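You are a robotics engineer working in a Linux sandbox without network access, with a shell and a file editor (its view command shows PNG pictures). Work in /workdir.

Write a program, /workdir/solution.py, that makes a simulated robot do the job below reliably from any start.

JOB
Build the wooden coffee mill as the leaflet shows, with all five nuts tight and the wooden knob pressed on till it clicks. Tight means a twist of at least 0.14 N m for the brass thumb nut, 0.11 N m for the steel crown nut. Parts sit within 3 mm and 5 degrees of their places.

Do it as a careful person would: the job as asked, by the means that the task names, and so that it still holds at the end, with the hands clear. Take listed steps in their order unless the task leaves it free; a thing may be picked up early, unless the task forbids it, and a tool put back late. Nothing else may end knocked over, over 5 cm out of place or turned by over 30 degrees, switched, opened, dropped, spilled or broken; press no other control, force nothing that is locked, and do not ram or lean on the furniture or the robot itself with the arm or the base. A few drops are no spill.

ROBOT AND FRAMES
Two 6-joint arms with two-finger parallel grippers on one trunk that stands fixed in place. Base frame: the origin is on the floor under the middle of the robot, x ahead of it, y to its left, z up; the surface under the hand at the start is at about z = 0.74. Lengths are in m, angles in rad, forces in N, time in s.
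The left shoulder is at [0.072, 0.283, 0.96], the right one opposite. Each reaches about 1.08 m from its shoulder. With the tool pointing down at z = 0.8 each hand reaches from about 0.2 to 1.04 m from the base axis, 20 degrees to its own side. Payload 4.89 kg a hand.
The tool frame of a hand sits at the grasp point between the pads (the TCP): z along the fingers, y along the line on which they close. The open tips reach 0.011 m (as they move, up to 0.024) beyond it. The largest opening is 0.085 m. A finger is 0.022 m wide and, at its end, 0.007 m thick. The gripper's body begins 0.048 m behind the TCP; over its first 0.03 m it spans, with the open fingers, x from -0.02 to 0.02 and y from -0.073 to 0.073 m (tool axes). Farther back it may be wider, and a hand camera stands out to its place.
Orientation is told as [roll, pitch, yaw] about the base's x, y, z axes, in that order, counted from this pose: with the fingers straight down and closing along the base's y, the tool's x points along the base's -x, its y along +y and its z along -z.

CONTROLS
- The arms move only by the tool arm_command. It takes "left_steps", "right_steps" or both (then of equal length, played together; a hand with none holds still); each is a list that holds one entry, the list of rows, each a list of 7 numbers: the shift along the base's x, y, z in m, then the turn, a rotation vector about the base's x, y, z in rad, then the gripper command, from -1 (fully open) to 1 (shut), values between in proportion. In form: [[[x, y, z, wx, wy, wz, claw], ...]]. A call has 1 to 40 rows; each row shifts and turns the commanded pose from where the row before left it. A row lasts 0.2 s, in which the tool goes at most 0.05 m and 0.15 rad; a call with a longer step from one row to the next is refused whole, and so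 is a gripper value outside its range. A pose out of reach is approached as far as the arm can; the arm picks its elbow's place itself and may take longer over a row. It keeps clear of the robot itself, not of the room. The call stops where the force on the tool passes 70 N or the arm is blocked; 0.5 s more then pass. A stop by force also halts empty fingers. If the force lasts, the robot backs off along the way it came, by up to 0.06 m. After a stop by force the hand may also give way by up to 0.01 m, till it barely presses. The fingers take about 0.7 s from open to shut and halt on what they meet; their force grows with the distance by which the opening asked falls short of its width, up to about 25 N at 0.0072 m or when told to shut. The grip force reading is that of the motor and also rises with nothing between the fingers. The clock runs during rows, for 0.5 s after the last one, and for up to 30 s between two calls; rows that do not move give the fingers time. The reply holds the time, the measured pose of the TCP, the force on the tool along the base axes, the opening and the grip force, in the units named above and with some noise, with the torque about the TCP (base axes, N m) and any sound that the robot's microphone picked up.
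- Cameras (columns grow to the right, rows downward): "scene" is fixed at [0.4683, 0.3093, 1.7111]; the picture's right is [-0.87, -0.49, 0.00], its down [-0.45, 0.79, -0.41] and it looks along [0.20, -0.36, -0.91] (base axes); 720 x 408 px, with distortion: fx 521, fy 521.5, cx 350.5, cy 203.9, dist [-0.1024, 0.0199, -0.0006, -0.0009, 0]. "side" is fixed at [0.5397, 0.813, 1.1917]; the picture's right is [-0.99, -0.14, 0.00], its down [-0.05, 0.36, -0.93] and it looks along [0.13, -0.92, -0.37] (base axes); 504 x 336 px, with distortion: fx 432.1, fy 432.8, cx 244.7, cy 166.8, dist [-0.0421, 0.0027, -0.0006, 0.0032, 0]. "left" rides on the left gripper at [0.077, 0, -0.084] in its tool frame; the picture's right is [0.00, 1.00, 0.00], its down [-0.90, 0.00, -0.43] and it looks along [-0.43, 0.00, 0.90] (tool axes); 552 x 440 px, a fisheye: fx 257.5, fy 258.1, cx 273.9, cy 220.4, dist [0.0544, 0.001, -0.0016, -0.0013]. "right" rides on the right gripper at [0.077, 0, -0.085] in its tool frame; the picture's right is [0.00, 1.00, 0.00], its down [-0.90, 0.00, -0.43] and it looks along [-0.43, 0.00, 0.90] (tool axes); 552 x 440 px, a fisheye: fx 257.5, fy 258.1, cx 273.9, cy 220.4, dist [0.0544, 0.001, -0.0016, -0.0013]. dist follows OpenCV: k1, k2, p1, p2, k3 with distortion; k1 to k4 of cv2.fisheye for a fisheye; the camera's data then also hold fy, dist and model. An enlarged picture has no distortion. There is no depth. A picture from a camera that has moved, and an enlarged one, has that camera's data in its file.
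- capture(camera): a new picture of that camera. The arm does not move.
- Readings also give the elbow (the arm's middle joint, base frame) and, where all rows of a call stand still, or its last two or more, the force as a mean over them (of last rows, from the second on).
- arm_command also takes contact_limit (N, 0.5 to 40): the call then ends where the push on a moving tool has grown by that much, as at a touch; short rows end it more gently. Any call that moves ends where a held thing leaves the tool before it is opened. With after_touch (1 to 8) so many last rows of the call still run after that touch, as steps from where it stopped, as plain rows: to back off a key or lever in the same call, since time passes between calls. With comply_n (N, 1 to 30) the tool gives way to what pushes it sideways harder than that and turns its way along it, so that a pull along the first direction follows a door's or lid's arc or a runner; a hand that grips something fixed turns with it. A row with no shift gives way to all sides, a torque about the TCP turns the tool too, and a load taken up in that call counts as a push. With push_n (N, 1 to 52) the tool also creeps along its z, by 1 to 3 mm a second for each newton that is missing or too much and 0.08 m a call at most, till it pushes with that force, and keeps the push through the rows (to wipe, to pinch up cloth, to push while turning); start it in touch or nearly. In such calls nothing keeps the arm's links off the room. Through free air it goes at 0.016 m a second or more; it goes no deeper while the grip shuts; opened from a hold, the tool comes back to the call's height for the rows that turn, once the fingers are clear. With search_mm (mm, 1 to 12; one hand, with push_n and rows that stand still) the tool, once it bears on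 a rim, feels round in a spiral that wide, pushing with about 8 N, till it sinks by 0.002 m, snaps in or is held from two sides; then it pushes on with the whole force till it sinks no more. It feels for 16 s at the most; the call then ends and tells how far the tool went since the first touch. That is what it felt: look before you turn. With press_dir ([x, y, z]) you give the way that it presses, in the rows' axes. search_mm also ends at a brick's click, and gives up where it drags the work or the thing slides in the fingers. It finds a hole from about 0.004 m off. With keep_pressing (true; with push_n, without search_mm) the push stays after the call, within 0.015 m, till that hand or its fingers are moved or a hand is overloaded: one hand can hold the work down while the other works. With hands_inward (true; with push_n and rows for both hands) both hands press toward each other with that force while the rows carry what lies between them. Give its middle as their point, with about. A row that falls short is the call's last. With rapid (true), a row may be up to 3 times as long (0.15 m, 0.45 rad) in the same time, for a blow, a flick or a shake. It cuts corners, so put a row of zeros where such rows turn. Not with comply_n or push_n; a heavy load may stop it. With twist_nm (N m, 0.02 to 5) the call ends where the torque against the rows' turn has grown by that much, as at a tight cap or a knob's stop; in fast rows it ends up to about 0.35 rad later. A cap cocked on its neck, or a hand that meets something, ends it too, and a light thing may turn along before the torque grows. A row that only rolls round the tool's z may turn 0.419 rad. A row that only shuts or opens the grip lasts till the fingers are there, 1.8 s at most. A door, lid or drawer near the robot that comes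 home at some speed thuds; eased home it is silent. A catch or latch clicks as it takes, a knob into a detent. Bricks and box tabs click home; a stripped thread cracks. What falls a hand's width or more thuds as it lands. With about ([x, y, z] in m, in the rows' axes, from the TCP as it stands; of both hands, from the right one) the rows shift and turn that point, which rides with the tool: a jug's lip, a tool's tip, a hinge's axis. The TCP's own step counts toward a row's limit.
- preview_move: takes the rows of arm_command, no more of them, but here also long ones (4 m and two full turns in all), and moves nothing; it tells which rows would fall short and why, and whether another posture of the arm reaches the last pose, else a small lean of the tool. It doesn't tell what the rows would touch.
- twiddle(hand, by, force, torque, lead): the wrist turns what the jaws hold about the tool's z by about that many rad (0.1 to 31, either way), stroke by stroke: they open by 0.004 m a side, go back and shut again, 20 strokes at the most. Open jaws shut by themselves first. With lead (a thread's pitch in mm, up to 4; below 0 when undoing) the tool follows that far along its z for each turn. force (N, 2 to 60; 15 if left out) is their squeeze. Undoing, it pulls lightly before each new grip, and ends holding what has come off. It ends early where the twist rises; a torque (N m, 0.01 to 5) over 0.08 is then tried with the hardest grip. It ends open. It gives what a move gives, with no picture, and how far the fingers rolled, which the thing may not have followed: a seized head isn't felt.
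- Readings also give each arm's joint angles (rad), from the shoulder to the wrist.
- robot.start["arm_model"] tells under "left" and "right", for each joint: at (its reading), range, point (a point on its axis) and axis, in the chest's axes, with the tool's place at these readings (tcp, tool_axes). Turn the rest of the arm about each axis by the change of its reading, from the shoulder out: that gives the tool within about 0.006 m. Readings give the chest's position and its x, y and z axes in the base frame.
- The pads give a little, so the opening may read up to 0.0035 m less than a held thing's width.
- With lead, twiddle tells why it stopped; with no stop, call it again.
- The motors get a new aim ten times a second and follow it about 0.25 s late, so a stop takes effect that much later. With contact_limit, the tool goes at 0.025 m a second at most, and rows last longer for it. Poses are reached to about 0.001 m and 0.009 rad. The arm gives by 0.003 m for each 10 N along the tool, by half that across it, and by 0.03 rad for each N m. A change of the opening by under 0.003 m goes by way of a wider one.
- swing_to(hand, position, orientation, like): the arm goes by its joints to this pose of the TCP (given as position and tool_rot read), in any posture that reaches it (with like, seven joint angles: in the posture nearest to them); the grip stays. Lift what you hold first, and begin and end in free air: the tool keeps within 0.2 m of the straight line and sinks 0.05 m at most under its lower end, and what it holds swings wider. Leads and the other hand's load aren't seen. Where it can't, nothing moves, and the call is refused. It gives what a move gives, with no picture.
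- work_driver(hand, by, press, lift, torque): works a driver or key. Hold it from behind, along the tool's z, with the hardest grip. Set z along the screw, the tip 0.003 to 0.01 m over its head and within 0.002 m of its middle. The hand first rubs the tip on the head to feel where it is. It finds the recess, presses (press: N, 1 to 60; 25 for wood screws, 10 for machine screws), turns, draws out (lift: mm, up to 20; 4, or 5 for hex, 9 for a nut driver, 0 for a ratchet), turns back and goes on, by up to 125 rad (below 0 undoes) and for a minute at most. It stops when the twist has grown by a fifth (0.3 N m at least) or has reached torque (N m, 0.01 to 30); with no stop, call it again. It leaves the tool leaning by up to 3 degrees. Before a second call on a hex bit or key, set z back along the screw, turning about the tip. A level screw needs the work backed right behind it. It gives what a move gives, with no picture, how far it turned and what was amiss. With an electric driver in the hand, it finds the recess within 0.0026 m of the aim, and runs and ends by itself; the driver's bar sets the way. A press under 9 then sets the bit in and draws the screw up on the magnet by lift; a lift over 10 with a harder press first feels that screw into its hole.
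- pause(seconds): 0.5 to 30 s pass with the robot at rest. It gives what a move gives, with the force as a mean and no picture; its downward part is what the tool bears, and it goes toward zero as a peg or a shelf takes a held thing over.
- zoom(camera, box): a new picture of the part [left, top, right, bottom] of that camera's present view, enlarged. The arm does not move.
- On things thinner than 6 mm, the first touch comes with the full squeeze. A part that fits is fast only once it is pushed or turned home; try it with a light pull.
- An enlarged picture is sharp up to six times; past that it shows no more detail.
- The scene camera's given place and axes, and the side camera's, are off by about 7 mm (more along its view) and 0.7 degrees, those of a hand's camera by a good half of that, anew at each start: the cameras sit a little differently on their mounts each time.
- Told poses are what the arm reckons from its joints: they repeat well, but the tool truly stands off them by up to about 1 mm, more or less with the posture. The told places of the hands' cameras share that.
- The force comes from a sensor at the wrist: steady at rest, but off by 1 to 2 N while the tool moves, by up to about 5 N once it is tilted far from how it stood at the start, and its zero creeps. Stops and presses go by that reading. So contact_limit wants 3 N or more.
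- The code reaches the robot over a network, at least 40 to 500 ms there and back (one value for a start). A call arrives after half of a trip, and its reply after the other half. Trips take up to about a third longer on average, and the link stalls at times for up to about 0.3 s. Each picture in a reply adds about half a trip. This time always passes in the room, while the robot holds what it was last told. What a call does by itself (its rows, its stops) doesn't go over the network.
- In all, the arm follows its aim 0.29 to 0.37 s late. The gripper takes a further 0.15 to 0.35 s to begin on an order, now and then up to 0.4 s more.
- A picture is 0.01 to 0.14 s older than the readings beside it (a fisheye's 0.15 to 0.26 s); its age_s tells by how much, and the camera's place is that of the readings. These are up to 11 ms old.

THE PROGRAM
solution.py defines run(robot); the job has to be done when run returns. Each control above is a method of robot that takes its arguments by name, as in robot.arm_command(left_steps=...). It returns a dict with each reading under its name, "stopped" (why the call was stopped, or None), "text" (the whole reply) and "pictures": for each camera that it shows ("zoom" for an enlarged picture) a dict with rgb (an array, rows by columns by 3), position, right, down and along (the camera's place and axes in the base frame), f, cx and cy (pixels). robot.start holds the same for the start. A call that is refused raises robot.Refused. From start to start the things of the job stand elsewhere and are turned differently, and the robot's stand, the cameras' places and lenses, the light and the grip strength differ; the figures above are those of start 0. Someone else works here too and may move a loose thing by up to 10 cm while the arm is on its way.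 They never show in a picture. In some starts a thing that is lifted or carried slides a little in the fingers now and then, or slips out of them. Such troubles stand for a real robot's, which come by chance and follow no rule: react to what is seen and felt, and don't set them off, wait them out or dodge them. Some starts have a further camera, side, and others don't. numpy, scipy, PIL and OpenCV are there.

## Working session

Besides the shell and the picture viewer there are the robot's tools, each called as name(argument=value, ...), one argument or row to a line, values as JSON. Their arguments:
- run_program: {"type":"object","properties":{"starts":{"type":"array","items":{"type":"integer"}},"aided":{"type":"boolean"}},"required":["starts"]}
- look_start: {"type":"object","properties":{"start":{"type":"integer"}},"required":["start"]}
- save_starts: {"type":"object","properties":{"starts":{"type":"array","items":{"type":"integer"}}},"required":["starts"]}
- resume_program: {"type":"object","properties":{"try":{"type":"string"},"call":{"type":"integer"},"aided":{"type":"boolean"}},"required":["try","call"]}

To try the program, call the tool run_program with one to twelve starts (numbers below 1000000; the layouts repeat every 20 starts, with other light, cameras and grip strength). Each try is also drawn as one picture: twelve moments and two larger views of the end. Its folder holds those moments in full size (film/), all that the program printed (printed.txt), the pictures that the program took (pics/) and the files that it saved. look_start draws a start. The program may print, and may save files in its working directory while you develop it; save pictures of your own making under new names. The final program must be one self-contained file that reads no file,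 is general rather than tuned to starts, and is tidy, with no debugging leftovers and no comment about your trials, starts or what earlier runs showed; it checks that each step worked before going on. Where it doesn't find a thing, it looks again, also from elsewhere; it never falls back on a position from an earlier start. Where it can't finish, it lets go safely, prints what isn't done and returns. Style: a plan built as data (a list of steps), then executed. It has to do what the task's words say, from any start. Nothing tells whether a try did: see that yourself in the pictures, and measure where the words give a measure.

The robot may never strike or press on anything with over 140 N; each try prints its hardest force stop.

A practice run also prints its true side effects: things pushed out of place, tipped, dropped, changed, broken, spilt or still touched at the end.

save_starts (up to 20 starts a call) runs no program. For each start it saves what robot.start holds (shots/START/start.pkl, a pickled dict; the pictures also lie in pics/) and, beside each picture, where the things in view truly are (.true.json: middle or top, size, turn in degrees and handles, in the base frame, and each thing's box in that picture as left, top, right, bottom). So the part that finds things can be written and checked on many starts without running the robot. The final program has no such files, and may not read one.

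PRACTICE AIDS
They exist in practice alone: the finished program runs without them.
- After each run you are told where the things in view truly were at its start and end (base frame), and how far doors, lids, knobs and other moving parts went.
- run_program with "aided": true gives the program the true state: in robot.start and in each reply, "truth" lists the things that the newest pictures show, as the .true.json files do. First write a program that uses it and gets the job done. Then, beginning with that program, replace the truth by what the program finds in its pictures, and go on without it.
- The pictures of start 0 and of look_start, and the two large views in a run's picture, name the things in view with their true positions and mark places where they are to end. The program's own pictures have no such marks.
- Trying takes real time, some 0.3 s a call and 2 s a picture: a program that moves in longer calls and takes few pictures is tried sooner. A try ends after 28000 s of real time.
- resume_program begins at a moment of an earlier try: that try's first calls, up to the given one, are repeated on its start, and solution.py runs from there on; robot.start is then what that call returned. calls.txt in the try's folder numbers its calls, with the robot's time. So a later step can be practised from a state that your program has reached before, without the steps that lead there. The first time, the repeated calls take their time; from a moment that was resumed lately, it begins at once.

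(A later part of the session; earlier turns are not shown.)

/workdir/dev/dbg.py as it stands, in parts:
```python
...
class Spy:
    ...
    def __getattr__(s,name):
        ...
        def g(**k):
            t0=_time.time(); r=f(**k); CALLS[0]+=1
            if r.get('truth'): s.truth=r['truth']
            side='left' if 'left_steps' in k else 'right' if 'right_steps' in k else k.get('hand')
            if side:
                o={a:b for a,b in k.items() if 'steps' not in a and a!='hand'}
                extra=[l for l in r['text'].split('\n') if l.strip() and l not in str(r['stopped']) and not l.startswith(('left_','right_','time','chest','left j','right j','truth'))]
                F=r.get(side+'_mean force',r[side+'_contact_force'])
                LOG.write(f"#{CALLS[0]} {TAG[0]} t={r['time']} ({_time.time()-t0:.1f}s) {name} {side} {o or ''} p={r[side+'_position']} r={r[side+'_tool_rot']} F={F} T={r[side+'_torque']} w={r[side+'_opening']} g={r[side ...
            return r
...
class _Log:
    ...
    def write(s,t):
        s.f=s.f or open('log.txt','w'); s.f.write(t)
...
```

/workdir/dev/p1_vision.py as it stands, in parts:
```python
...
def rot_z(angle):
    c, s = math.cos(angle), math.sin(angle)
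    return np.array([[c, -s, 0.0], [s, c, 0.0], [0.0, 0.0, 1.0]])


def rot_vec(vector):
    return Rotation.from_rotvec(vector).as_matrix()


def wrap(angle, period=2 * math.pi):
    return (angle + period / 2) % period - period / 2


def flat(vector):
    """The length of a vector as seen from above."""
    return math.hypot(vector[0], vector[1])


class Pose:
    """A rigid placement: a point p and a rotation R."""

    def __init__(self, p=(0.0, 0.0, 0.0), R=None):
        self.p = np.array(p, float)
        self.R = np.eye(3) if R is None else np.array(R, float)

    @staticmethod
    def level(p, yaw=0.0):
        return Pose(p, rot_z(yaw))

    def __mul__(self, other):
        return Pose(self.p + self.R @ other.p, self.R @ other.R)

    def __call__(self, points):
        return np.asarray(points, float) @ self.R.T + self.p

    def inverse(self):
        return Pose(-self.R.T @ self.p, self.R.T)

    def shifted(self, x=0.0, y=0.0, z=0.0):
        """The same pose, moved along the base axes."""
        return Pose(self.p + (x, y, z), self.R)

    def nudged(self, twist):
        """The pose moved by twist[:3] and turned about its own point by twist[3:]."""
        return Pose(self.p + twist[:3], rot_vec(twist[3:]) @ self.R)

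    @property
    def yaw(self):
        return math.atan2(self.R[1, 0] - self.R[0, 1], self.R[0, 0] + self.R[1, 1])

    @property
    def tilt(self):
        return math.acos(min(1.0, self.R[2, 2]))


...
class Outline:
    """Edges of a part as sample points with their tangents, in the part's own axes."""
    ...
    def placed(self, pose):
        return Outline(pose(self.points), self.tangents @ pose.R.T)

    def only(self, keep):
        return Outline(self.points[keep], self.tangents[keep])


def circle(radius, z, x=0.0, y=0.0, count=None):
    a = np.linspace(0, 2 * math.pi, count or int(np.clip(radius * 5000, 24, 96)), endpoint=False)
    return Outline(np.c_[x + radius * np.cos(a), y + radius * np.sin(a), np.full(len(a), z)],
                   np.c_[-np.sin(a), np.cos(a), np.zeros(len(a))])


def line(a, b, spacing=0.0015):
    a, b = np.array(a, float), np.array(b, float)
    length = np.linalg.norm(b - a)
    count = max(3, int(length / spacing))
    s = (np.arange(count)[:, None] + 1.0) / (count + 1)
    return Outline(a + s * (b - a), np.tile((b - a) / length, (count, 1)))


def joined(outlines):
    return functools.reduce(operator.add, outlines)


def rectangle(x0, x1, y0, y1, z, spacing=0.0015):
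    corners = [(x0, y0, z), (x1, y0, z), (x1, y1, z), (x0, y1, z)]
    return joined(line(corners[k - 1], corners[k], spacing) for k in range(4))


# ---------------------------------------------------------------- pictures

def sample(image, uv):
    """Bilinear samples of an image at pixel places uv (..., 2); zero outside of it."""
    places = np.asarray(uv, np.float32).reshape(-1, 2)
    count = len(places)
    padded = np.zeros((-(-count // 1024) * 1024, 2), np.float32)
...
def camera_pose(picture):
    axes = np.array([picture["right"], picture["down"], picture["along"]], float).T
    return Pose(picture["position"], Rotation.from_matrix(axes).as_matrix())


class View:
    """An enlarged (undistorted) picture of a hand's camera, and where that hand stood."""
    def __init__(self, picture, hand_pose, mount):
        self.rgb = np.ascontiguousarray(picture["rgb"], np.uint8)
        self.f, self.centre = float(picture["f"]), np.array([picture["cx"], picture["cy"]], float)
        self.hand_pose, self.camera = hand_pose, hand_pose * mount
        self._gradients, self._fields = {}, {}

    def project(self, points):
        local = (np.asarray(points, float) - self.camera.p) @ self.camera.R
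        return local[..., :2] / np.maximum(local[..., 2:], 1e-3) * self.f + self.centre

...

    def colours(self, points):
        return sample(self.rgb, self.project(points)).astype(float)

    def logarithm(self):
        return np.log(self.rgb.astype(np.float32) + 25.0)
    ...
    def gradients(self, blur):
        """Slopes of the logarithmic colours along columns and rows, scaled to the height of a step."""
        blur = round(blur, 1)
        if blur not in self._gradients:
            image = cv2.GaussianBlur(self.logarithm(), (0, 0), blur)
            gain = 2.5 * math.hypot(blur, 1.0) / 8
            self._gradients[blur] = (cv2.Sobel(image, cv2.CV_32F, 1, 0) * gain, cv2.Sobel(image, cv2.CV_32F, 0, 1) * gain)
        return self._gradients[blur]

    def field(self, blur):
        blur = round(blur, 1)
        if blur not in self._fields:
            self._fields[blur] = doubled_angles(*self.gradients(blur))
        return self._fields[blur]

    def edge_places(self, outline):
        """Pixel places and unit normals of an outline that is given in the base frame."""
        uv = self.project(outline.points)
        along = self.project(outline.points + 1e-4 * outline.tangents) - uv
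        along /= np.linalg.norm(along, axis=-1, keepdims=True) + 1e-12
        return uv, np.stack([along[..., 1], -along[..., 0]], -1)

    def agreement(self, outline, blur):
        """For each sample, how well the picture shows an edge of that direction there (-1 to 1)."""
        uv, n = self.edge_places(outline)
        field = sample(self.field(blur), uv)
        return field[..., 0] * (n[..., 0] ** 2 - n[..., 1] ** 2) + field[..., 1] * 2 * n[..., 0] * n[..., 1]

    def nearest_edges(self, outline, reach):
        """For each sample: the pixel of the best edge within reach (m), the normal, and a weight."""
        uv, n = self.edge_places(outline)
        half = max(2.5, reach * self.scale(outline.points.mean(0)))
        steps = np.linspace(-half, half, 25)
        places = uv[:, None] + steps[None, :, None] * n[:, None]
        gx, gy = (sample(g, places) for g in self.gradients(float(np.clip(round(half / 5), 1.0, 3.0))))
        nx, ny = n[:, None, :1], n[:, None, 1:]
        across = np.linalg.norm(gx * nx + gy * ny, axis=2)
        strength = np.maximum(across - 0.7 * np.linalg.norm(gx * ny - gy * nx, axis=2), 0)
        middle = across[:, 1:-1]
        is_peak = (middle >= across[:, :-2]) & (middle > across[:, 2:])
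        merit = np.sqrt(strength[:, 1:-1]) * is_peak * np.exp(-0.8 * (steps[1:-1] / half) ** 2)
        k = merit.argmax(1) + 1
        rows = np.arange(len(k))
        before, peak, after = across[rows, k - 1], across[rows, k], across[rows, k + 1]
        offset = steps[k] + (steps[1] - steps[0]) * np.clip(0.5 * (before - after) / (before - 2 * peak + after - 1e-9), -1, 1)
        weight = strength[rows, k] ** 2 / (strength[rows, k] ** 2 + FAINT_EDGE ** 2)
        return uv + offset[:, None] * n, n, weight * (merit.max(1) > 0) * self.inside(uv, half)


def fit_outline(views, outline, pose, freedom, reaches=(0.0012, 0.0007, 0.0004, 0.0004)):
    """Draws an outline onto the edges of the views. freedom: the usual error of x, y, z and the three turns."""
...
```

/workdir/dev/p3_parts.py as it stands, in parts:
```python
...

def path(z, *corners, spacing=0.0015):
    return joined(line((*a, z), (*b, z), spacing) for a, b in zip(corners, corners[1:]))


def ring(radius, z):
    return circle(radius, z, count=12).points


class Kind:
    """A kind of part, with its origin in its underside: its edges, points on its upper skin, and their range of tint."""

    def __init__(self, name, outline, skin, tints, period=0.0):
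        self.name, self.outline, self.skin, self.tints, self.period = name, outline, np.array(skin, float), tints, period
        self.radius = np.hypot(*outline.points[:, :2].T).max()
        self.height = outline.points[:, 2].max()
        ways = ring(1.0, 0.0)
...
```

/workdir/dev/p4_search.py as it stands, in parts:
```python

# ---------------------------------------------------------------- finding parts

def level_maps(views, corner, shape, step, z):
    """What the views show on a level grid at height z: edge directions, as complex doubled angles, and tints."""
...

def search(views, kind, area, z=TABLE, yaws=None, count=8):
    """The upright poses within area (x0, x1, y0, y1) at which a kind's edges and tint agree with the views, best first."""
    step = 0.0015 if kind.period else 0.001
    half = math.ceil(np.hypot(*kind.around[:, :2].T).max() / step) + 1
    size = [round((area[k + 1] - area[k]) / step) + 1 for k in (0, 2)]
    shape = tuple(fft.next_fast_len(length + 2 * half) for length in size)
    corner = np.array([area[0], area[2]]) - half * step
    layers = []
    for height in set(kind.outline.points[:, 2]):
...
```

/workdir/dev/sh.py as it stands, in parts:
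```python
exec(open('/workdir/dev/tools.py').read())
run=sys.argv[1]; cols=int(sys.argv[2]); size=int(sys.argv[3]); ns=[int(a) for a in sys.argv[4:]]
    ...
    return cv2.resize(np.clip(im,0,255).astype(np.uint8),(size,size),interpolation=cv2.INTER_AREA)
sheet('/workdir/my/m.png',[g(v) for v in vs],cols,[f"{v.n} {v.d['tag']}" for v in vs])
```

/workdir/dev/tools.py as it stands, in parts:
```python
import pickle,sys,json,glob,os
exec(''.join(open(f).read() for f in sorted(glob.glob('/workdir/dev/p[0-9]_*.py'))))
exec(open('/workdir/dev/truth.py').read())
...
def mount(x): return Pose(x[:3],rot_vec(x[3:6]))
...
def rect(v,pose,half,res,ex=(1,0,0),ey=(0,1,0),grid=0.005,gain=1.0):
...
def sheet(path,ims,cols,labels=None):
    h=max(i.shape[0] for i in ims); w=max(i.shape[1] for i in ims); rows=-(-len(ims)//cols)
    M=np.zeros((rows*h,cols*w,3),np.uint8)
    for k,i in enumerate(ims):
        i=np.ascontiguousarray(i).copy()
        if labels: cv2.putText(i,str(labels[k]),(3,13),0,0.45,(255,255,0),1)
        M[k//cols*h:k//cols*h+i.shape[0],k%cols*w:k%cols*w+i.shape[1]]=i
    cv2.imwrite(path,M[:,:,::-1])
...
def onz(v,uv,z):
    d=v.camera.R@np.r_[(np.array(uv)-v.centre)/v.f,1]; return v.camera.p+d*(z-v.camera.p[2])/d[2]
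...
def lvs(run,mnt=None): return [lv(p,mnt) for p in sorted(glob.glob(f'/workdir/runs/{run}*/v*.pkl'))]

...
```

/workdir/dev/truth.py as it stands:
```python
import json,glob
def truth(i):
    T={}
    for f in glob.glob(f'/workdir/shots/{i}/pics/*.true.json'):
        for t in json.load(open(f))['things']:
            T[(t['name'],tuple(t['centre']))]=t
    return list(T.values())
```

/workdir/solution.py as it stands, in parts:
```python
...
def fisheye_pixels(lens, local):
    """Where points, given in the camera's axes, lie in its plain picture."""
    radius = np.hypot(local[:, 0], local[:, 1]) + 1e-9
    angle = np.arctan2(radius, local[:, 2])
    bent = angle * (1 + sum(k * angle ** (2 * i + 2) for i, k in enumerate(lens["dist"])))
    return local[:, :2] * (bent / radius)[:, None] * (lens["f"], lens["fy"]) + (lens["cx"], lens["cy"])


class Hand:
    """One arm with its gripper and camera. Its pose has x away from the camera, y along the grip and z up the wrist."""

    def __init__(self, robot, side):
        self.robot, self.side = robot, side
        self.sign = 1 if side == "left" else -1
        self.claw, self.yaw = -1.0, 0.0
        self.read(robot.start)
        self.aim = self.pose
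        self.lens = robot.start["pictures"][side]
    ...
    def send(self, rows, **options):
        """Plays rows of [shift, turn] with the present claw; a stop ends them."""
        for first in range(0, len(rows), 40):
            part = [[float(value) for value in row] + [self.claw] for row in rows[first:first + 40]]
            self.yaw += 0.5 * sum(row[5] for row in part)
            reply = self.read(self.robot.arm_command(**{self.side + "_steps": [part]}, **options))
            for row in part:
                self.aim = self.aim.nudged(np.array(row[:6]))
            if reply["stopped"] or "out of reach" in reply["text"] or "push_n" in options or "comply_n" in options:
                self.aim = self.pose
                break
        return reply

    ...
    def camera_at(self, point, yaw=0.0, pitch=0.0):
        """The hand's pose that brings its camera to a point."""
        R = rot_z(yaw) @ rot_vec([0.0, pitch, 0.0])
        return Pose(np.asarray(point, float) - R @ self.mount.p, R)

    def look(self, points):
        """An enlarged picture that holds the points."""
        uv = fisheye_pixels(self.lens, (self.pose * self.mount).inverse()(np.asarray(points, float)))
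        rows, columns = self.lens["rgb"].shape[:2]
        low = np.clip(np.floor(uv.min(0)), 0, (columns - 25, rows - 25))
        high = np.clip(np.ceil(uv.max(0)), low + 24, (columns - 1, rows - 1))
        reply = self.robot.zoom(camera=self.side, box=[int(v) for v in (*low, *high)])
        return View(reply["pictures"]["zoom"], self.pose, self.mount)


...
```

```bash
cd /workdir; mkdir -p old; cp dev/p[0-9]_*.py dev/dbg.py old/
cat > dev/p0_head.py <<'E'
"""Builds the wooden coffee mill of the leaflet.

The hand cameras survey the table and are calibrated on a thumb nut. Each part is then looked at from close above,
gripped, carried over the mill, whose marks are measured by the same hand, and lowered into its seat by feel.
PLAN, at the end of the file, lists the steps; run works through them and tries a step again when it goes wrong.
"""
import functools
import itertools
import math
import operator
from dataclasses import dataclass

import cv2
import numpy as np
from scipy import fft
from scipy.optimize import least_squares
from scipy.spatial.transform import Rotation

TABLE = 0.74
QUARTER, HALF, FULL = math.pi / 2, math.pi, 2 * math.pi


class Mishap(Exception):
    """Something was not as the step expected it."""


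E
python3 - <<'E'
import re
s=open('/workdir/dev/p1_vision.py').read()
s=s.replace("def wrap(angle, period=2 * math.pi):","def wrap(angle, period=FULL):")
s=s.replace("np.linspace(0, 2 * math.pi, count","np.linspace(0, FULL, count")
s=s.replace('''    @staticmethod
    def level(p, yaw=0.0):
        return Pose(p, rot_z(yaw))
''','''    @staticmethod
    def level(p, yaw=0.0):
        return Pose(p, rot_z(yaw))

    @staticmethod
    def leaning(p, yaw, lean):
        """A pose whose z axis leans back, away from its x axis."""
        return Pose(p, rot_z(yaw) @ rot_vec([0.0, -lean, 0.0]))
''')
s=s.replace('''    def nudged(self, twist):''','''    def at_height(self, z):
        return Pose((self.p[0], self.p[1], z), self.R)

    def turned(self, angle):
        """The same pose, turned about its own z axis."""
        return Pose(self.p, self.R @ rot_z(angle))

    def nudged(self, twist):''')
s=s.replace('''    @property
    def yaw(self):''','''    def twist_to(self, other):
        return np.r_[other.p - self.p, Rotation.from_matrix(other.R @ self.R.T).as_rotvec()]

    @property
    def yaw(self):''')
s=s.replace('''
    @property
    def tilt(self):
        return math.acos(min(1.0, self.R[2, 2]))
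''','')
s=s.replace('''def rectangle(x0, x1, y0, y1, z, spacing=0.0015):
    corners = [(x0, y0, z), (x1, y0, z), (x1, y1, z), (x0, y1, z)]
    return joined(line(corners[k - 1], corners[k], spacing) for k in range(4))
''','''def path(z, *corners, spacing=0.0015):
    return joined(line((*a, z), (*b, z), spacing) for a, b in zip(corners, corners[1:]))


def rectangle(x, y, z, spacing=0.0015):
    return path(z, (-x, -y), (x, -y), (x, y), (-x, y), (-x, -y), spacing=spacing)


def mirrored(outline, x=(1, -1), y=(1, -1)):
    return joined(Outline(outline.points * (a, b, 1), outline.tangents * (a, b, 1)) for a in x for b in y)


def ring(radius, z, count=12):
    return circle(radius, z, count=count).points
''')
s=s.replace('''# ---------------------------------------------------------------- pictures

''','''# ---------------------------------------------------------------- pictures

FAINT_EDGE = 0.06


''')
s=s.replace('''    def colours(self, points):
        return sample(self.rgb, self.project(points)).astype(float)

''','')
a=s.index("    def field(self, blur):"); b=s.index("    def edge_places")
s=s[:a]+s[b:]
a=s.index("    def agreement(self"); b=s.index("    def nearest_edges")
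s=s[:a]+s[b:]
s=s.replace("self._gradients, self._fields = {}, {}","self._gradients = {}")
s=s.replace("        blur = round(blur, 1)\n","")
open('/workdir/dev/p1_vision.py','w').write(s)
E
cat > dev/p2_hand.py <<'E'


# ---------------------------------------------------------------- the hands

STILL = np.zeros(6)
WIDEST = 0.085
LONGEST_STRETCH = 0.811
WIDEST_ROLL = 2.95


def fisheye_pixels(lens, local):
    """Where points, given in the camera's axes, lie in its plain picture."""
    radius = np.hypot(local[:, 0], local[:, 1]) + 1e-9
    angle = np.arctan2(radius, local[:, 2])
    bent = angle * (1 + sum(k * angle ** (2 * i + 2) for i, k in enumerate(lens["dist"])))
    return local[:, :2] * (bent / radius)[:, None] * (lens["f"], lens["fy"]) + (lens["cx"], lens["cy"])


def finger_length(opening):
    """How far the fingertips stand beyond the grasp point at an opening."""
    return 0.011 + 0.057 * (math.cos(math.asin(opening / 0.114 - 0.103)) - 0.7668)


@functools.lru_cache(maxsize=None)
def hand_shell(opening):
    """Points on the underside of the fingers, the palm, the camera and the wrist."""
    half, tips = opening / 2, -finger_length(opening)
    profile = [(0.011, half, 0.0), (0.011, half + 0.007, 0.0), (0.011, half + 0.013, 0.025), (0.018, half + 0.02, 0.038),
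               (0.02, min(half + 0.033, 0.073), 0.046), (0.02, 0.06, 0.06), (0.02, 0.073, 0.075), (0.02, 0.0, 0.06)]
    fingers = [(x * wide, side * y, tips + z) for wide, y, z in profile for x in (-1, -0.33, 0.33, 1) for side in (-1, 1)]
    camera = [(x, y, 0.066) for x in np.linspace(-0.1, -0.03, 7) for y in np.linspace(-0.025, 0.025, 5)]
    return np.vstack([fingers, camera, ring(0.045, 0.075, 24), ring(0.07, 0.17, 32)])


class Hand:
    """One arm with its gripper and camera. Its pose has x away from the camera, y along the grip and z up the wrist."""

    def __init__(self, robot, side):
        self.robot, self.side = robot, side
        self.sign = 1 if side == "left" else -1
        self.base = np.add(robot.start["chest position"], robot.start["arm_model"][side]["point"][0])
        self.home = Pose.level((0.45, self.sign * 0.46, 1.08))
        self.claw, self.load = -1.0, None
        self.read(robot.start)
        self.aim = self.pose
        self.lens = robot.start["pictures"][side]
        self.told_mount = self.mount = self.pose.inverse() * camera_pose(self.lens)

    def read(self, reply):
        side = self.side
        self.reply = reply
        self.pose = Pose(reply[side + "_position"], Rotation.from_euler("xyz", reply[side + "_tool_rot"]).as_matrix())
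        self.opening = reply[side + "_opening"]

    def posture(self, pose):
        """The heading of the arm's plane, and the distance from the shoulder to the end of the forearm."""
        wrist = pose((0.0, 0.0, 0.242)) - self.base
        heading = math.atan2(wrist[1], wrist[0]) + self.sign * math.asin(0.1333 / max(flat(wrist), 0.14))
        across = np.array([-math.sin(heading), math.cos(heading), 0.0])
        forward = np.cross(across, pose.R[:, 2])
        return heading, np.linalg.norm(wrist + self.sign * 0.1333 * across - 0.0997 * forward / np.linalg.norm(forward))

    def heading(self, pose):
        return self.posture(pose)[0]

    def stretch(self, pose):
        return self.posture(pose)[1]

    def roll(self, pose):
        """How far the wrist is turned out of the middle of its range."""
        return wrap(pose.yaw - self.heading(pose))

    def within_reach(self, pose):
        """The pose, drawn toward the shoulder at the same height as far as the arm needs it."""
        for _ in range(3):
            excess = self.stretch(pose) - LONGEST_STRETCH
            if excess <= 0:
                break
            outward = (pose.p - self.base) * (1, 1, 0)
            pose = pose.shifted(*(-1.05 * excess * outward / flat(outward)))
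        return pose

    def camera_at(self, point, yaw=0.0, lean=0.0):
        """The hand's pose that brings its camera to a point."""
        return Pose.leaning(point, yaw, lean) * Pose(-self.mount.p)

    def between(self, start, end, shares):
        """Poses on the straight way from start to end. Turns about the vertical never pass the wrist's stop."""
        yaws = [self.heading(pose) + self.roll(pose) for pose in (start, end)]
        leans = [Rotation.from_matrix(rot_z(-pose.yaw) @ pose.R).as_rotvec() for pose in (start, end)]
        return [self.within_reach(Pose(start.p + s * (end.p - start.p),
                                       rot_z(yaws[0] + s * (yaws[1] - yaws[0])) @ rot_vec(leans[0] + s * (leans[1] - leans[0]))))
                for s in shares]

    def rows_through(self, poses, step):
        """Rows that ease from pose to pose and come to rest at each."""
        rows, here = [], self.aim
        for pose in poses:
            way = [here] + self.between(here, pose, np.linspace(0.125, 1.0, 8))
            legs = np.array([a.twist_to(b) for a, b in zip(way, way[1:])])
            length = 8 * max(np.linalg.norm(legs[:, :3], axis=1).max() / step, np.linalg.norm(legs[:, 3:], axis=1).max() / 0.14)
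            if length < 0.005:
                continue
            weights = np.r_[0.5, np.ones(math.ceil(length) - 1), 0.5] if length > 0.6 else np.ones(1)
            way = [here] + self.between(here, pose, np.cumsum(weights) / weights.sum())
            rows += [a.twist_to(b) for a, b in zip(way, way[1:])] + [STILL]
            here = way[-1]
        return rows

    def send(self, rows, **options):
        """Plays rows of [shift, turn] with the present claw. Gives the reason why they were stopped, if they were."""
        for first in range(0, len(rows), 40):
            part = [[float(value) for value in row] + [self.claw] for row in rows[first:first + 40]]
            self.read(self.robot.arm_command(**{self.side + "_steps": [part]}, **options))
            for row in part:
                self.aim = self.aim.nudged(np.array(row[:6]))
            stop = self.reply["stopped"] or ("out of reach" if "out of reach" in self.reply["text"] else None)
            if stop or "push_n" in options:
                self.aim = self.pose
                return stop
        return None

    def move(self, *poses, step=0.045):
        stop = self.send(self.rows_through(poses, step))
        if stop:
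            raise Mishap(f"the {self.side} hand was stopped: {stop}")
        error = self.aim.twist_to(self.pose)
        self.aim = self.aim.nudged(error * (np.abs(error) > np.repeat((0.0011, 0.008), 3)))

    def feel(self, shift, limit, step):
        """Goes straight by a shift until it is pushed back with limit (N). Tells whether it was stopped."""
        count = max(1, math.ceil(np.linalg.norm(shift) / step))
        return bool(self.send([np.r_[np.divide(shift, count), 0.0, 0.0, 0.0]] * count + [STILL], contact_limit=limit))

    def settle(self, goal, points):
        """Works points that ride with the hand (in its axes) exactly over their places, against the play of the joints."""
        self.move(goal.shifted(z=0.01), goal)
        for attempt in range(8):
            misses = (goal(points) - self.pose(points)) * (1, 1, 0)
            if np.linalg.norm(misses, axis=1).max() < 0.00035 + 0.00004 * attempt:
                break
            aim = self.aim.nudged(0.5 * np.r_[misses.mean(0), 0.0, 0.0, wrap(goal.yaw - self.pose.yaw)])
            self.move(aim.nudged(np.r_[rot_z(2.4 * attempt) @ (0.003, 0.0, 0.0), 0.0, 0.0, 0.012 * (-1) ** attempt]), aim)

    def spin(self, angle, **options):
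        """Rolls the wrist about the tool's own axis. Gives the angle that it went and whether it was stopped."""
        before, count = self.roll(self.pose), max(1, math.ceil(abs(angle) / 0.41))
        stop = self.send([np.r_[0.0, 0.0, 0.0, self.aim.R[:, 2] * angle / count]] * count + [STILL], **options)
        return self.roll(self.pose) - before, bool(stop)

    def set_opening(self, opening):
        claw = float(np.clip(1 - 2 * opening / WIDEST, -1, 1))
        if abs(claw - self.claw) > 1e-6:
            self.claw = claw
            self.send([STILL])

    def holds(self, width):
        return width - 0.004 < self.opening < width + 0.0025

    def look(self, points):
        """An enlarged picture that holds the points."""
        uv = fisheye_pixels(self.lens, (self.pose * self.mount).inverse()(np.asarray(points, float)))
        rows, columns = self.lens["rgb"].shape[:2]
        low = np.clip(np.floor(uv.min(0)), 0, (columns - 25, rows - 25))
        high = np.clip(np.ceil(uv.max(0)), low + 24, (columns - 1, rows - 1))
        reply = self.robot.zoom(camera=self.side, box=[int(v) for v in (*low, *high)])
        return View(reply["pictures"]["zoom"], self.pose, self.mount)
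E
cat > my/a.py <<'E'
exec(open('/workdir/dev/tools.py').read().replace("sorted(glob.glob('/workdir/dev/p[0-9]_*.py'))","sorted(glob.glob('/workdir/dev/p[0-2]_*.py'))"))
V={v.n:v for r in ('014','016','017','019') for v in lvs(r) if (r,v.n) in [('014',221),('016',237),('016',258),('016',275),('017',306),('017',356),('017',378),('017',392),('017',402),('019',471),('019',481)]}
spec=[(237,0.119,0.008),(258,0.185,0.008),(306,0.185,0.008),(378,0.174,0.008),(402,0.185,0.008),(481,0.186,0.012),(392,0.012,0.016),(471,0.03,0.016)]
ims=[]
for n,z,h in spec:
    v=V[n]; p=onz(v,v.centre,TABLE+z)
    im=rect(v,Pose(p),h,h/220,grid=0.002).astype(float); ims.append(np.clip(im,0,255).astype(np.uint8))
sheet('my/m.png',ims,4,[s[0] for s in spec])
E
python3 my/a.py
```

```text
(no output)
```

View /workdir/my/m.png

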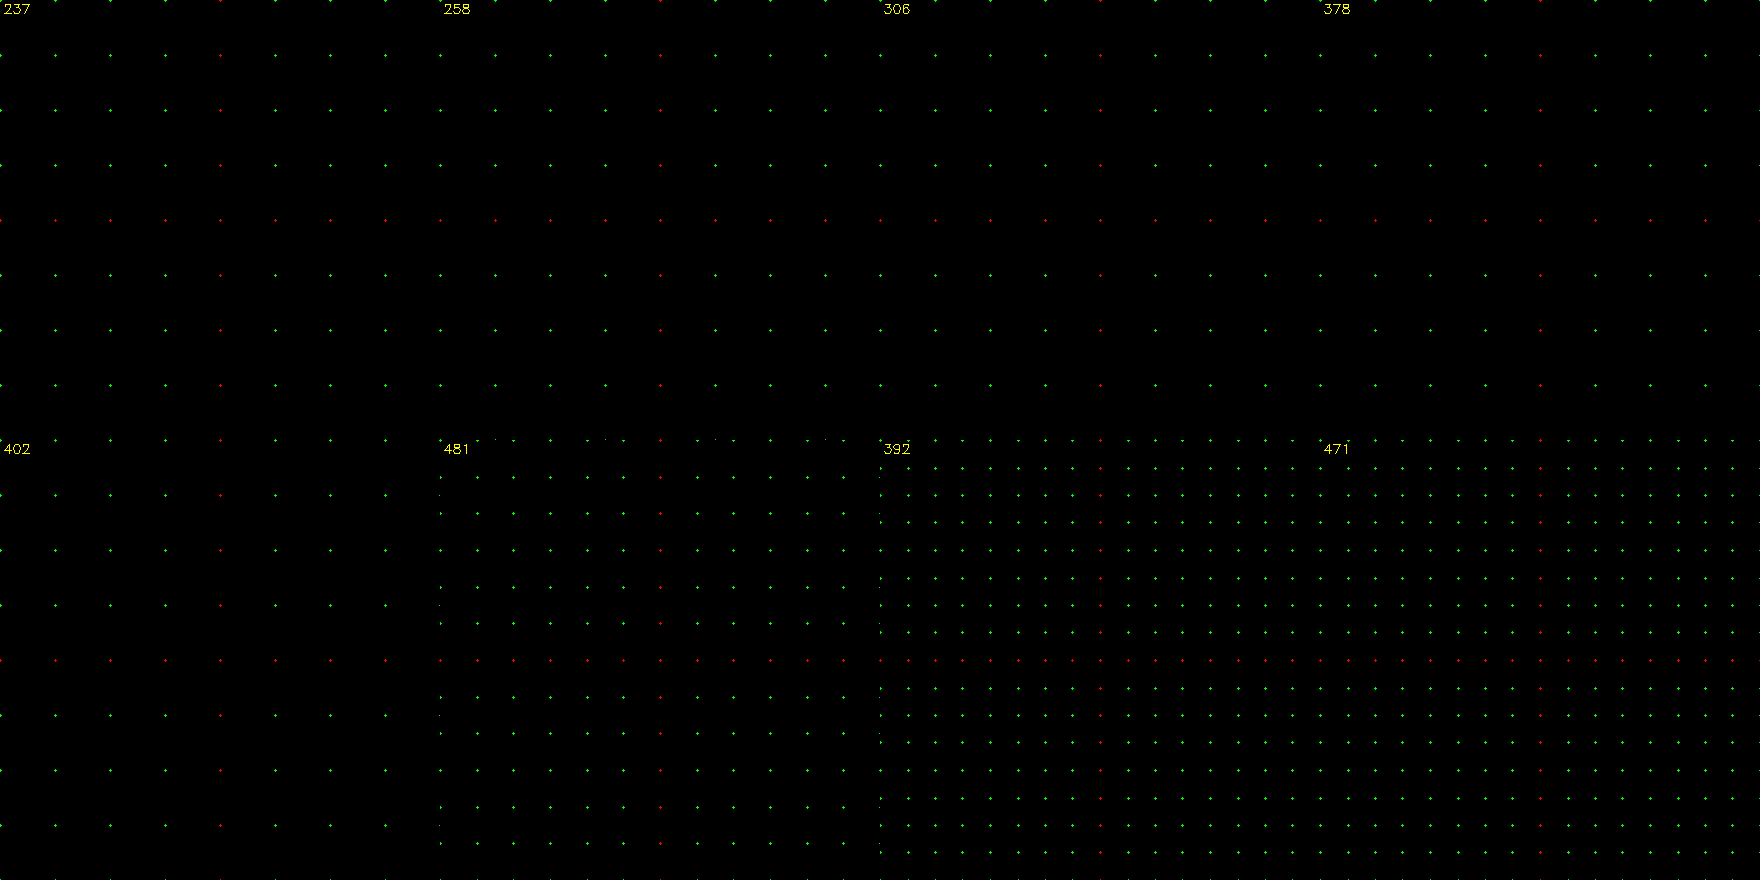

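```bash
cd /workdir; sed -i 's/onz(v,v.centre,/onz(v,(276,276),/' my/a.py; python3 my/a.py
```

```text
(no output)
```

View /workdir/my/m.png

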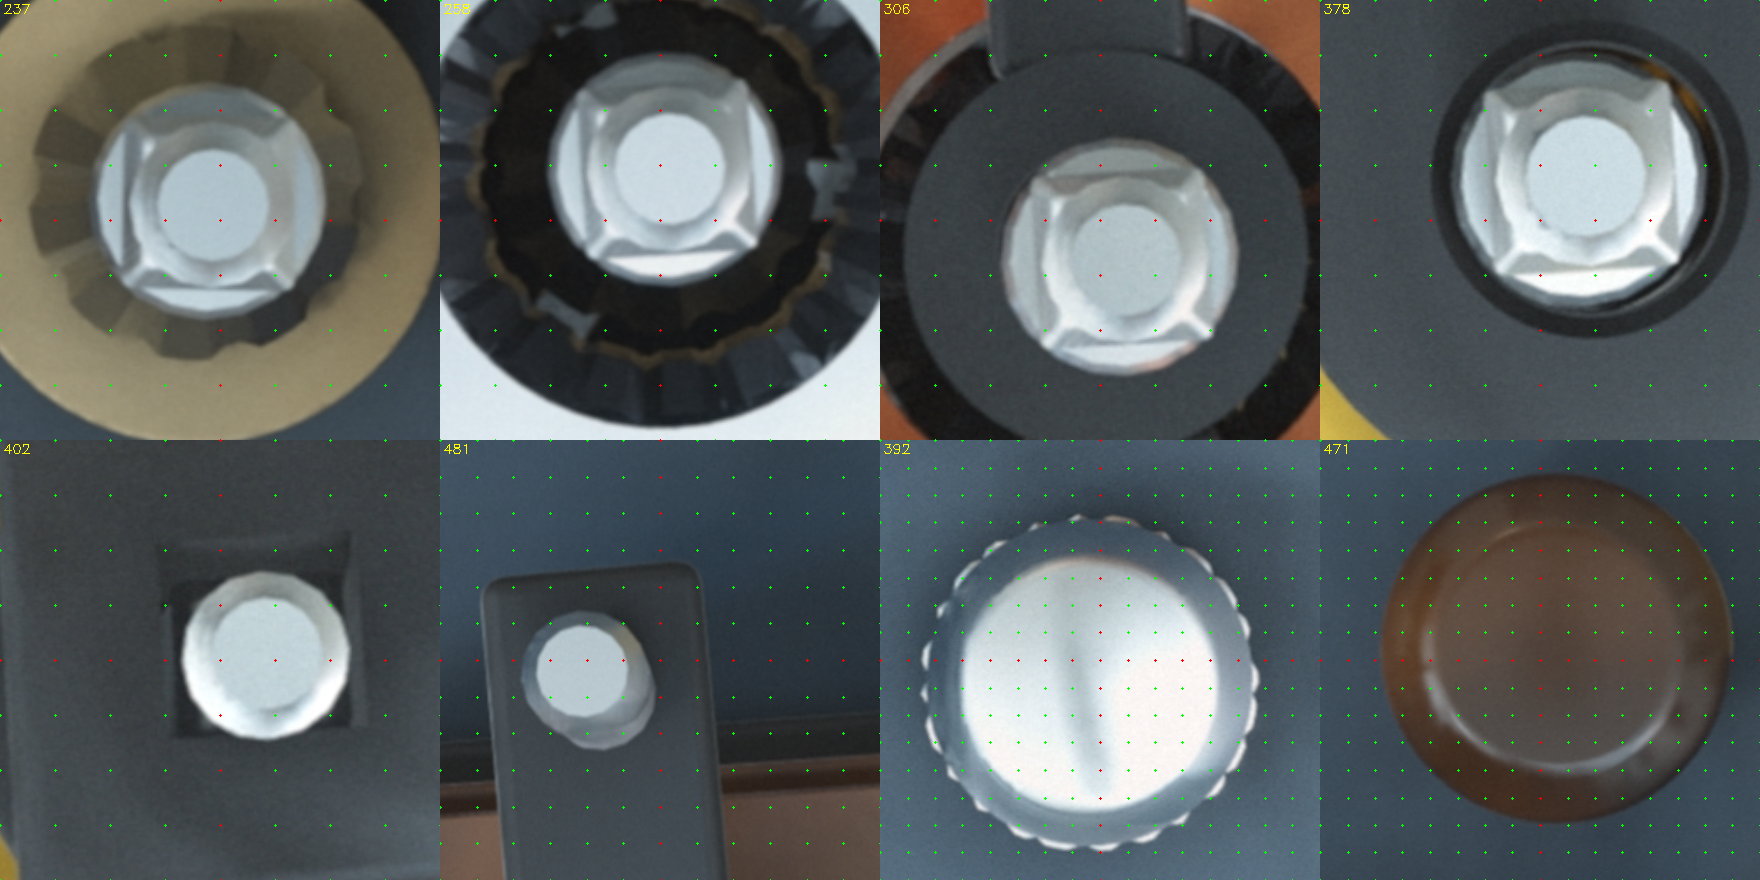

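```bash
cd /workdir; cat > dev/p3_parts.py <<'E'


# ---------------------------------------------------------------- what things look like

class Kind:
    """A kind of part or mark: its level edges, over an origin in its underside, and the turn after which they repeat.

    A part that lies on the table also has points on its upper skin, with their range of tint. fine holds the edges for an
    exact fit where those differ, and bulk the points that stand out beyond the edges.
    """

    def __init__(self, name, outline, period=0.0, skin=None, tints=None, fine=None, bulk=()):
        self.name, self.outline, self.period, self.tints = name, outline, period, tints
        self.skin = None if skin is None else np.array(skin, float)
        self.fine = outline if fine is None else fine
        self.radius = np.hypot(*outline.points[:, :2].T).max()
        self.height = outline.points[:, 2].max()
        body = np.vstack([outline.points[:, :2], np.reshape(bulk, (-1, 2))])
        self.foot = np.c_[body, np.zeros(len(body))]

    def surroundings(self):
        """Points just outside the part, at the height of its skin."""
        ways = ring(1.0, 0.0)
        rim = self.outline.points[(self.outline.points @ ways.T).argmax(0)]
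        rim = np.vstack([rim, (rim + np.roll(rim, 1, 0)) / 2])
        return (rim + np.vstack([ways, ways]) * (0.005 + 0.08 * self.radius)) * (1, 1, 0) + (0, 0, self.skin[0, 2])

    def alike(self, pose):
        """The poses in which the part looks and fits the same; a choice of them where it is round."""
        return [pose.turned(angle) for angle in np.arange(0.0, FULL - 1e-6, self.period or FULL / 24)]


GREY, WOOD, COPPER, BRASS = (0.03, 0.45), (0.25, 1.1), (0.3, 2.0), (0.45, 2.0)
STUD_SPAN, CRANK_THROW, CUP = 0.046, 0.065, (0.068, 0.05)

FRAME = Kind("frame",
             mirrored(path(0.014, (0.0565, 0.0), (0.0565, 0.034)) + path(0.014, (0.0, 0.0565), (0.034, 0.0565))
                      + path(0.02, (0.03, 0.0), (0.03, 0.033)) + path(0.02, (0.034, 0.0), (0.034, 0.033))
                      + path(0.083, (0.035, 0.053), (0.053, 0.053), (0.053, 0.035), spacing=0.001)
                      + circle(0.003, 0.107, STUD_SPAN, STUD_SPAN, 12)),
             HALF, np.vstack([ring(0.02, 0.014), ring(0.045, 0.014)]), WOOD, bulk=rectangle(0.057, 0.057, 0.0, 0.01).points[:, :2])
DRAWER = Kind("drawer",
              mirrored(path(0.042, (0.0, -0.0345), (0.034, -0.0345), (0.034, -0.029), (0.0, -0.029))
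                       + path(0.038, (0.029, -0.029), (0.029, 0.0535), (0.0, 0.0535))
                       + path(0.038, (0.025, -0.029), (0.025, 0.0495), (0.0, 0.0495)), y=(1,)),
              FULL, [(x, y, 0.038) for x in (-0.026, 0.0, 0.026) for y in (-0.02, 0.0, 0.02, 0.04)], WOOD,
              bulk=[(-0.008, -0.0535), (0.008, -0.0535)])
RACK = Kind("rack",
            mirrored(path(0.016, (0.0, 0.068), (0.048, 0.068), (0.048, 0.058)) + path(0.016, (0.048, 0.05), (0.048, 0.022))
                     + path(0.016, (0.048, 0.014), (0.048, 0.0))) + circle(0.016, 0.022, *CUP, count=120),
            FULL, [(x, y, 0.016) for x in (-0.044, 0.044) for y in (-0.036, 0.0, 0.036)] + [(CUP[0], CUP[1] - 0.013, 0.022)] * 3, WOOD)
PANEL = Kind("wall panel", rectangle(0.0385, 0.003, 0.069, 0.001), HALF)
RAIL = Kind("front rail", rectangle(0.0385, 0.003, 0.025, 0.001), HALF)
PLATE = Kind("top plate",
             rectangle(0.057, 0.057, 0.01, 0.003) + circle(0.0174, 0.01, count=60)
             + mirrored(circle(0.0035, 0.01, STUD_SPAN, STUD_SPAN, 16)), QUARTER, ring(0.035, 0.01), WOOD)
NUT = Kind("thumb nut", circle(0.0108, 0.013) + circle(0.0032, 0.013), 0.0, ring(0.007, 0.013), BRASS)
BURR = Kind("ring burr", circle(0.024, 0.024) + circle(0.015, 0.024), 0.0, ring(0.0195, 0.024), GREY)
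SPINDLE = Kind("spindle", circle(0.002, 0.109) + circle(0.003, 0.108) + circle(0.0049, 0.0865, count=36), QUARTER,
               bulk=ring(0.0105, 0.0)[:, :2])
HOPPER = Kind("hopper",
              circle(0.038, 0.038) + circle(0.0358, 0.038) + circle(0.0055, 0.04)
              + mirrored(path(0.038, (0.011, 0.005), (0.033, 0.005), spacing=0.001)),
              HALF, ring(0.033, 0.038)[[1, 2, 3, 4, 5, 7, 8, 9, 10, 11]], COPPER)
SPACER = Kind("spacer", circle(0.009, 0.012) + circle(0.0057, 0.012), 0.0, ring(0.0076, 0.012), GREY)
WHEEL = Kind("grind wheel", circle(0.0195, 0.008) + circle(0.0056, 0.008), 0.0, ring(0.012, 0.008), BRASS)
LOCK = Kind("lock ring", circle(0.013, 0.008) + circle(0.0056, 0.008), 0.0, ring(0.0095, 0.008), GREY)
CRANK = Kind("crank",
             rectangle(0.01, 0.01, 0.012, 0.001) + rectangle(0.0039, 0.0039, 0.012, 0.001)
             + path(0.006, (0.012, 0.006), (0.072, 0.006), (0.072, -0.006), (0.012, -0.006))
             + circle(0.0024, 0.026, CRANK_THROW, 0.0, 16),
             FULL, [(x, 0.0, 0.006) for x in np.linspace(0.02, 0.05, 7)] + list(ring(0.007, 0.012, 4)), GREY)
CROWN = Kind("crown nut", circle(0.0116, 0.008, count=36) + circle(0.0092, 0.012), 0.0, ring(0.004, 0.015), GREY)
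KNOB = Kind("knob", circle(0.0128, 0.026) + circle(0.009, 0.032, count=20), 0.0, ring(0.006, 0.032), WOOD)

LOOSE_KINDS = (RACK, PLATE, DRAWER, HOPPER, BURR, CRANK, WHEEL, NUT, SPACER, LOCK, CROWN, KNOB)
IN_THE_RACK = [(RAIL, (0.0, -0.054, 0.006)), (PANEL, (0.0, -0.018, 0.006)), (PANEL, (0.0, 0.018, 0.006)),
               (PANEL, (0.0, 0.054, 0.006)), (SPINDLE, (*CUP, 0.011))]


def two_posts():
    """The grooved tops of the two posts at the frame's -x side, and their studs as seen from between them."""
    groove = path(0.083, (0.047, 0.053), (0.035, 0.053), (0.035, 0.0485), (0.039, 0.0485), (0.039, 0.0418), (0.035, 0.0418),
                  (0.035, 0.035), spacing=0.0007)
    tops = groove + Outline(groove.points[:, [1, 0, 2]], groove.tangents[:, [1, 0, 2]]) + circle(0.002, 0.108, STUD_SPAN, STUD_SPAN)
    flanks = joined(line((x, STUD_SPAN, 0.085), (x, STUD_SPAN, 0.106), 0.001) for x in (STUD_SPAN - 0.003, STUD_SPAN + 0.003))
    return Kind("posts", mirrored(tops, x=(-1,)), FULL, fine=mirrored(tops + flanks, x=(-1,)))


POSTS = two_posts()
COVERED_MILL = Kind("mill", rectangle(0.057, 0.057, 0.094, 0.002), QUARTER, mirrored(line((0.052, 0.0, 0.094), (0.052, 0.03, 0.094), 0.008)).points, WOOD)
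STUD = Kind("stud", circle(0.002, 0.108) + circle(0.003, 0.107))
PLATE_HOLE = Kind("hole in the plate", circle(0.0174, 0.084))
BURR_FLANGE = Kind("burr's flange", circle(0.024, 0.102))
SHAFT = Kind("spindle's tip", SPINDLE.outline.placed(Pose((0.0, 0.0, 0.076))))
SQUARE = Kind("spindle's square", SHAFT.outline + rectangle(0.0035, 0.0035, 0.173, 0.0005), QUARTER)
THREAD = Kind("spindle's thread", circle(0.002, 0.185) + circle(0.003, 0.184))
PIN = Kind("crank's pin", circle(0.0024, 0.186) + path(0.166, (-0.025, 0.006), (0.006, 0.006), (0.006, -0.006), (-0.025, -0.006)),
           FULL, fine=circle(0.0024, 0.186))
E
python3 - <<'E'
s=open('/workdir/old/p4_search.py').read()
a=s.index("def search(")
s=s[:a].replace("finding parts","finding things")+'''def search(views, kind, area, z=TABLE, yaws=None, count=1):
    """Scores and upright poses, best first, at which a kind agrees with the views within area (x0, x1, y0, y1)."""
    step = float(np.clip(kind.radius / 10, 0.0003, 0.0015 if kind.period else 0.001))
    if yaws is None:
        yaws = np.arange(0.0, kind.period, 1.5 * step / kind.radius) if kind.period else [0.0]
    half = math.ceil((1.08 * kind.radius + 0.005) / step) + 1
    size = [round((area[k + 1] - area[k]) / step) + 1 for k in (0, 2)]
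    shape = tuple(fft.next_fast_len(length + 2 * half) for length in size)
    corner = np.array([area[0], area[2]]) - half * step
    layers = []
    for height in set(kind.outline.points[:, 2]):
        edges = kind.outline.only(kind.outline.points[:, 2] == height)
        wanted = -(edges.tangents[:, 0] + 1j * edges.tangents[:, 1]) ** 2 / len(kind.outline)
        layers.append((level_maps(views, corner, shape, step, z + height)[0], edges.points, wanted, 2))
    if kind.tints:
        tint = level_maps(views, corner, shape, step, z + kind.skin[0, 2])[1]
        (low, high), around = kind.tints, kind.surroundings()
        layers.append((np.interp(tint, (low - 0.1, low + 0.1, high, high + 0.2), (0, 1, 1, 0)), kind.skin, 0.3 / len(kind.skin), 0))
        layers.append((np.interp(tint, (0.1, 0.3), (0, 1)), around, -0.3 / len(around), 0))
    layers = [(fft.fft2(image.astype(np.complex64)), *rest) for image, *rest in layers]
    best, best_yaw = np.full(size, -1.0, np.float32), np.zeros(size)
    for yaw in yaws:
        product = 0.0
        for spectrum, points, weights, order in layers:
            kernel = np.zeros((2 * half + 1, 2 * half + 1), np.complex64)
            cells = np.rint(points @ rot_z(yaw)[:2].T / step).astype(int) + half
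            np.add.at(kernel, tuple(cells.T), weights * np.exp(1j * order * yaw))
            product += spectrum * fft.fft(fft.fft(kernel, shape[0], 0), shape[1], 1).conj()
        score = fft.ifft2(product).real[:size[0], :size[1]]
        best_yaw[score > best] = yaw
        best = np.maximum(best, score)
    found = []
    for _ in range(count):
        i, j = np.unravel_index(best.argmax(), best.shape)
        found.append((float(best[i, j]), Pose.level((area[0] + i * step, area[2] + j * step, z), best_yaw[i, j])))
        cv2.circle(best, (int(j), int(i)), max(half // 2, round(0.015 / step)), -1.0, -1)
    return found


def locate(view, kind, guess, reach, turn=0.0):
    """The score and the exact pose of a kind in a view, within reach (m) and turn (rad) of a guess."""
    steps = math.ceil(turn / min(0.05, 0.0015 / kind.radius)) if kind.period else 0
    x, y, z = guess.p
    score, pose = search([view], kind, (x - reach, x + reach, y - reach, y + reach), z,
                         guess.yaw + np.linspace(-turn, turn, 2 * steps + 1) * (steps > 0))[0]
    first = float(np.clip(np.hypot(*np.ptp(kind.fine.points[:, :2], axis=0)) / 30, 0.0004, 0.0015))
    freedom = (0.003, 0.003, 0.0, 0.0, 0.0, 0.05 if steps else 0.0)
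    return score, fit_outline([view], kind.fine, pose, freedom, np.geomspace(first, 0.0004, 4))[0]


def padded(points, margin):
    """Points around the given ones, that much farther out on each side."""
    return np.vstack([np.reshape(points, (-1, 3)) + (a * margin, b * margin, 0.0) for a in (-1, 0, 1) for b in (-1, 0, 1)])
'''
open('/workdir/dev/p4_search.py','w').write(s)
E
cat > my/a.py <<'E'
exec(open('/workdir/dev/tools.py').read())
V={(r,v.n):v for r in ('012','013','014','016','017','019') for v in lvs(r)}
F=Pose.level([0.719,0.0098,0.74],math.radians(91.3))
def post(k):
    v=V[k]; t=round((v.hand_pose.yaw-F.yaw)/QUARTER)*QUARTER; return (k,POSTS,F.turned(t))
def at(k,K,z=TABLE,yaw=0):
    v=V[k]; p=onz(v,(276,276),z+K.height); return (k,K,Pose.level([p[0],p[1],z],yaw))
jobs=[post(('012',79)),post(('012',116)),post(('014',193)),at(('013',217),STUD),at(('014',221),PLATE_HOLE),at(('016',237),SPINDLE,0.751),
 at(('016',246),BURR_FLANGE) if ('016',246) in V else None,at(('016',258),SHAFT),at(('017',306),SHAFT),at(('017',329),SHAFT),at(('017',356),SHAFT),at(('017',378),SQUARE,yaw=0.2),at(('017',402),THREAD),at(('019',481),PIN,yaw=1.6),at(('017',392),CROWN),at(('019',471),KNOB)]
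ims=[];lab=[]
for j in jobs:
    if not j: continue
    k,K,g=j; v=V[k]; s,p=locate(v,K,g.shifted(0.001,-0.001),0.008,0.4 if K is SQUARE else 0.1 if K in (POSTS,PIN) else 0)
    print(k,K.name,round(s,2),p.p,round(math.degrees(p.yaw),2))
    uv=v.project(p(K.fine.points)); c=(uv.min(0)+uv.max(0))/2; h=np.ptp(uv,axis=0).max()*0.62+8
    S=360; M=np.array([[S/2/h,0,S/2-c[0]*S/2/h],[0,S/2/h,S/2-c[1]*S/2/h]]); im=cv2.warpAffine(v.rgb,M,(S,S),flags=cv2.INTER_CUBIC)
    for u in uv@M[:,:2].T+M[:,2]: cv2.circle(im,(int(round(u[0]*8)),int(round(u[1]*8))),6,(255,0,0),-1,cv2.LINE_AA,3)
    ims.append(im); lab.append(f'{k[1]} {K.name} {s:.2f}')
sheet('my/m.png',ims,5,lab)
E
python3 my/a.py
```

```text
('012', 79) posts 0.54 [0.7184 0.0098 0.74  ] -178.3
('012', 116) posts 0.46 [0.7185 0.01   0.74  ] -88.54
('014', 193) posts 0.41 [0.7189 0.0112 0.74  ] 1.41
('013', 217) stud 0.56 [0.6715 0.0547 0.74  ] 0.0
('014', 221) hole in the plate 0.7 [0.7154 0.0093 0.74  ] 0.0
('016', 237) spindle 0.44 [0.9002 0.104  0.751 ] 0.0
('016', 258) spindle's tip 0.44 [0.7125 0.0071 0.74  ] 0.0
('017', 306) spindle's tip 0.42 [0.7116 0.0076 0.74  ] 0.0
('017', 329) spindle's tip 0.25 [0.714  0.0079 0.74  ] 0.0
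('017', 356) spindle's tip 0.39 [0.7118 0.0076 0.74  ] 0.0
('017', 378) spindle's square 0.41 [0.713  0.0081 0.74  ] -0.29
('017', 402) spindle's thread 0.55 [0.7134 0.0101 0.74  ] 0.0
('019', 481) crank's pin 0.76 [0.7058 0.0747 0.74  ] 94.54
('017', 392) crown nut 0.85 [ 0.6786 -0.1215  0.74  ] 0.0
('019', 471) knob 0.81 [0.743  0.1291 0.74  ] 0.0
```

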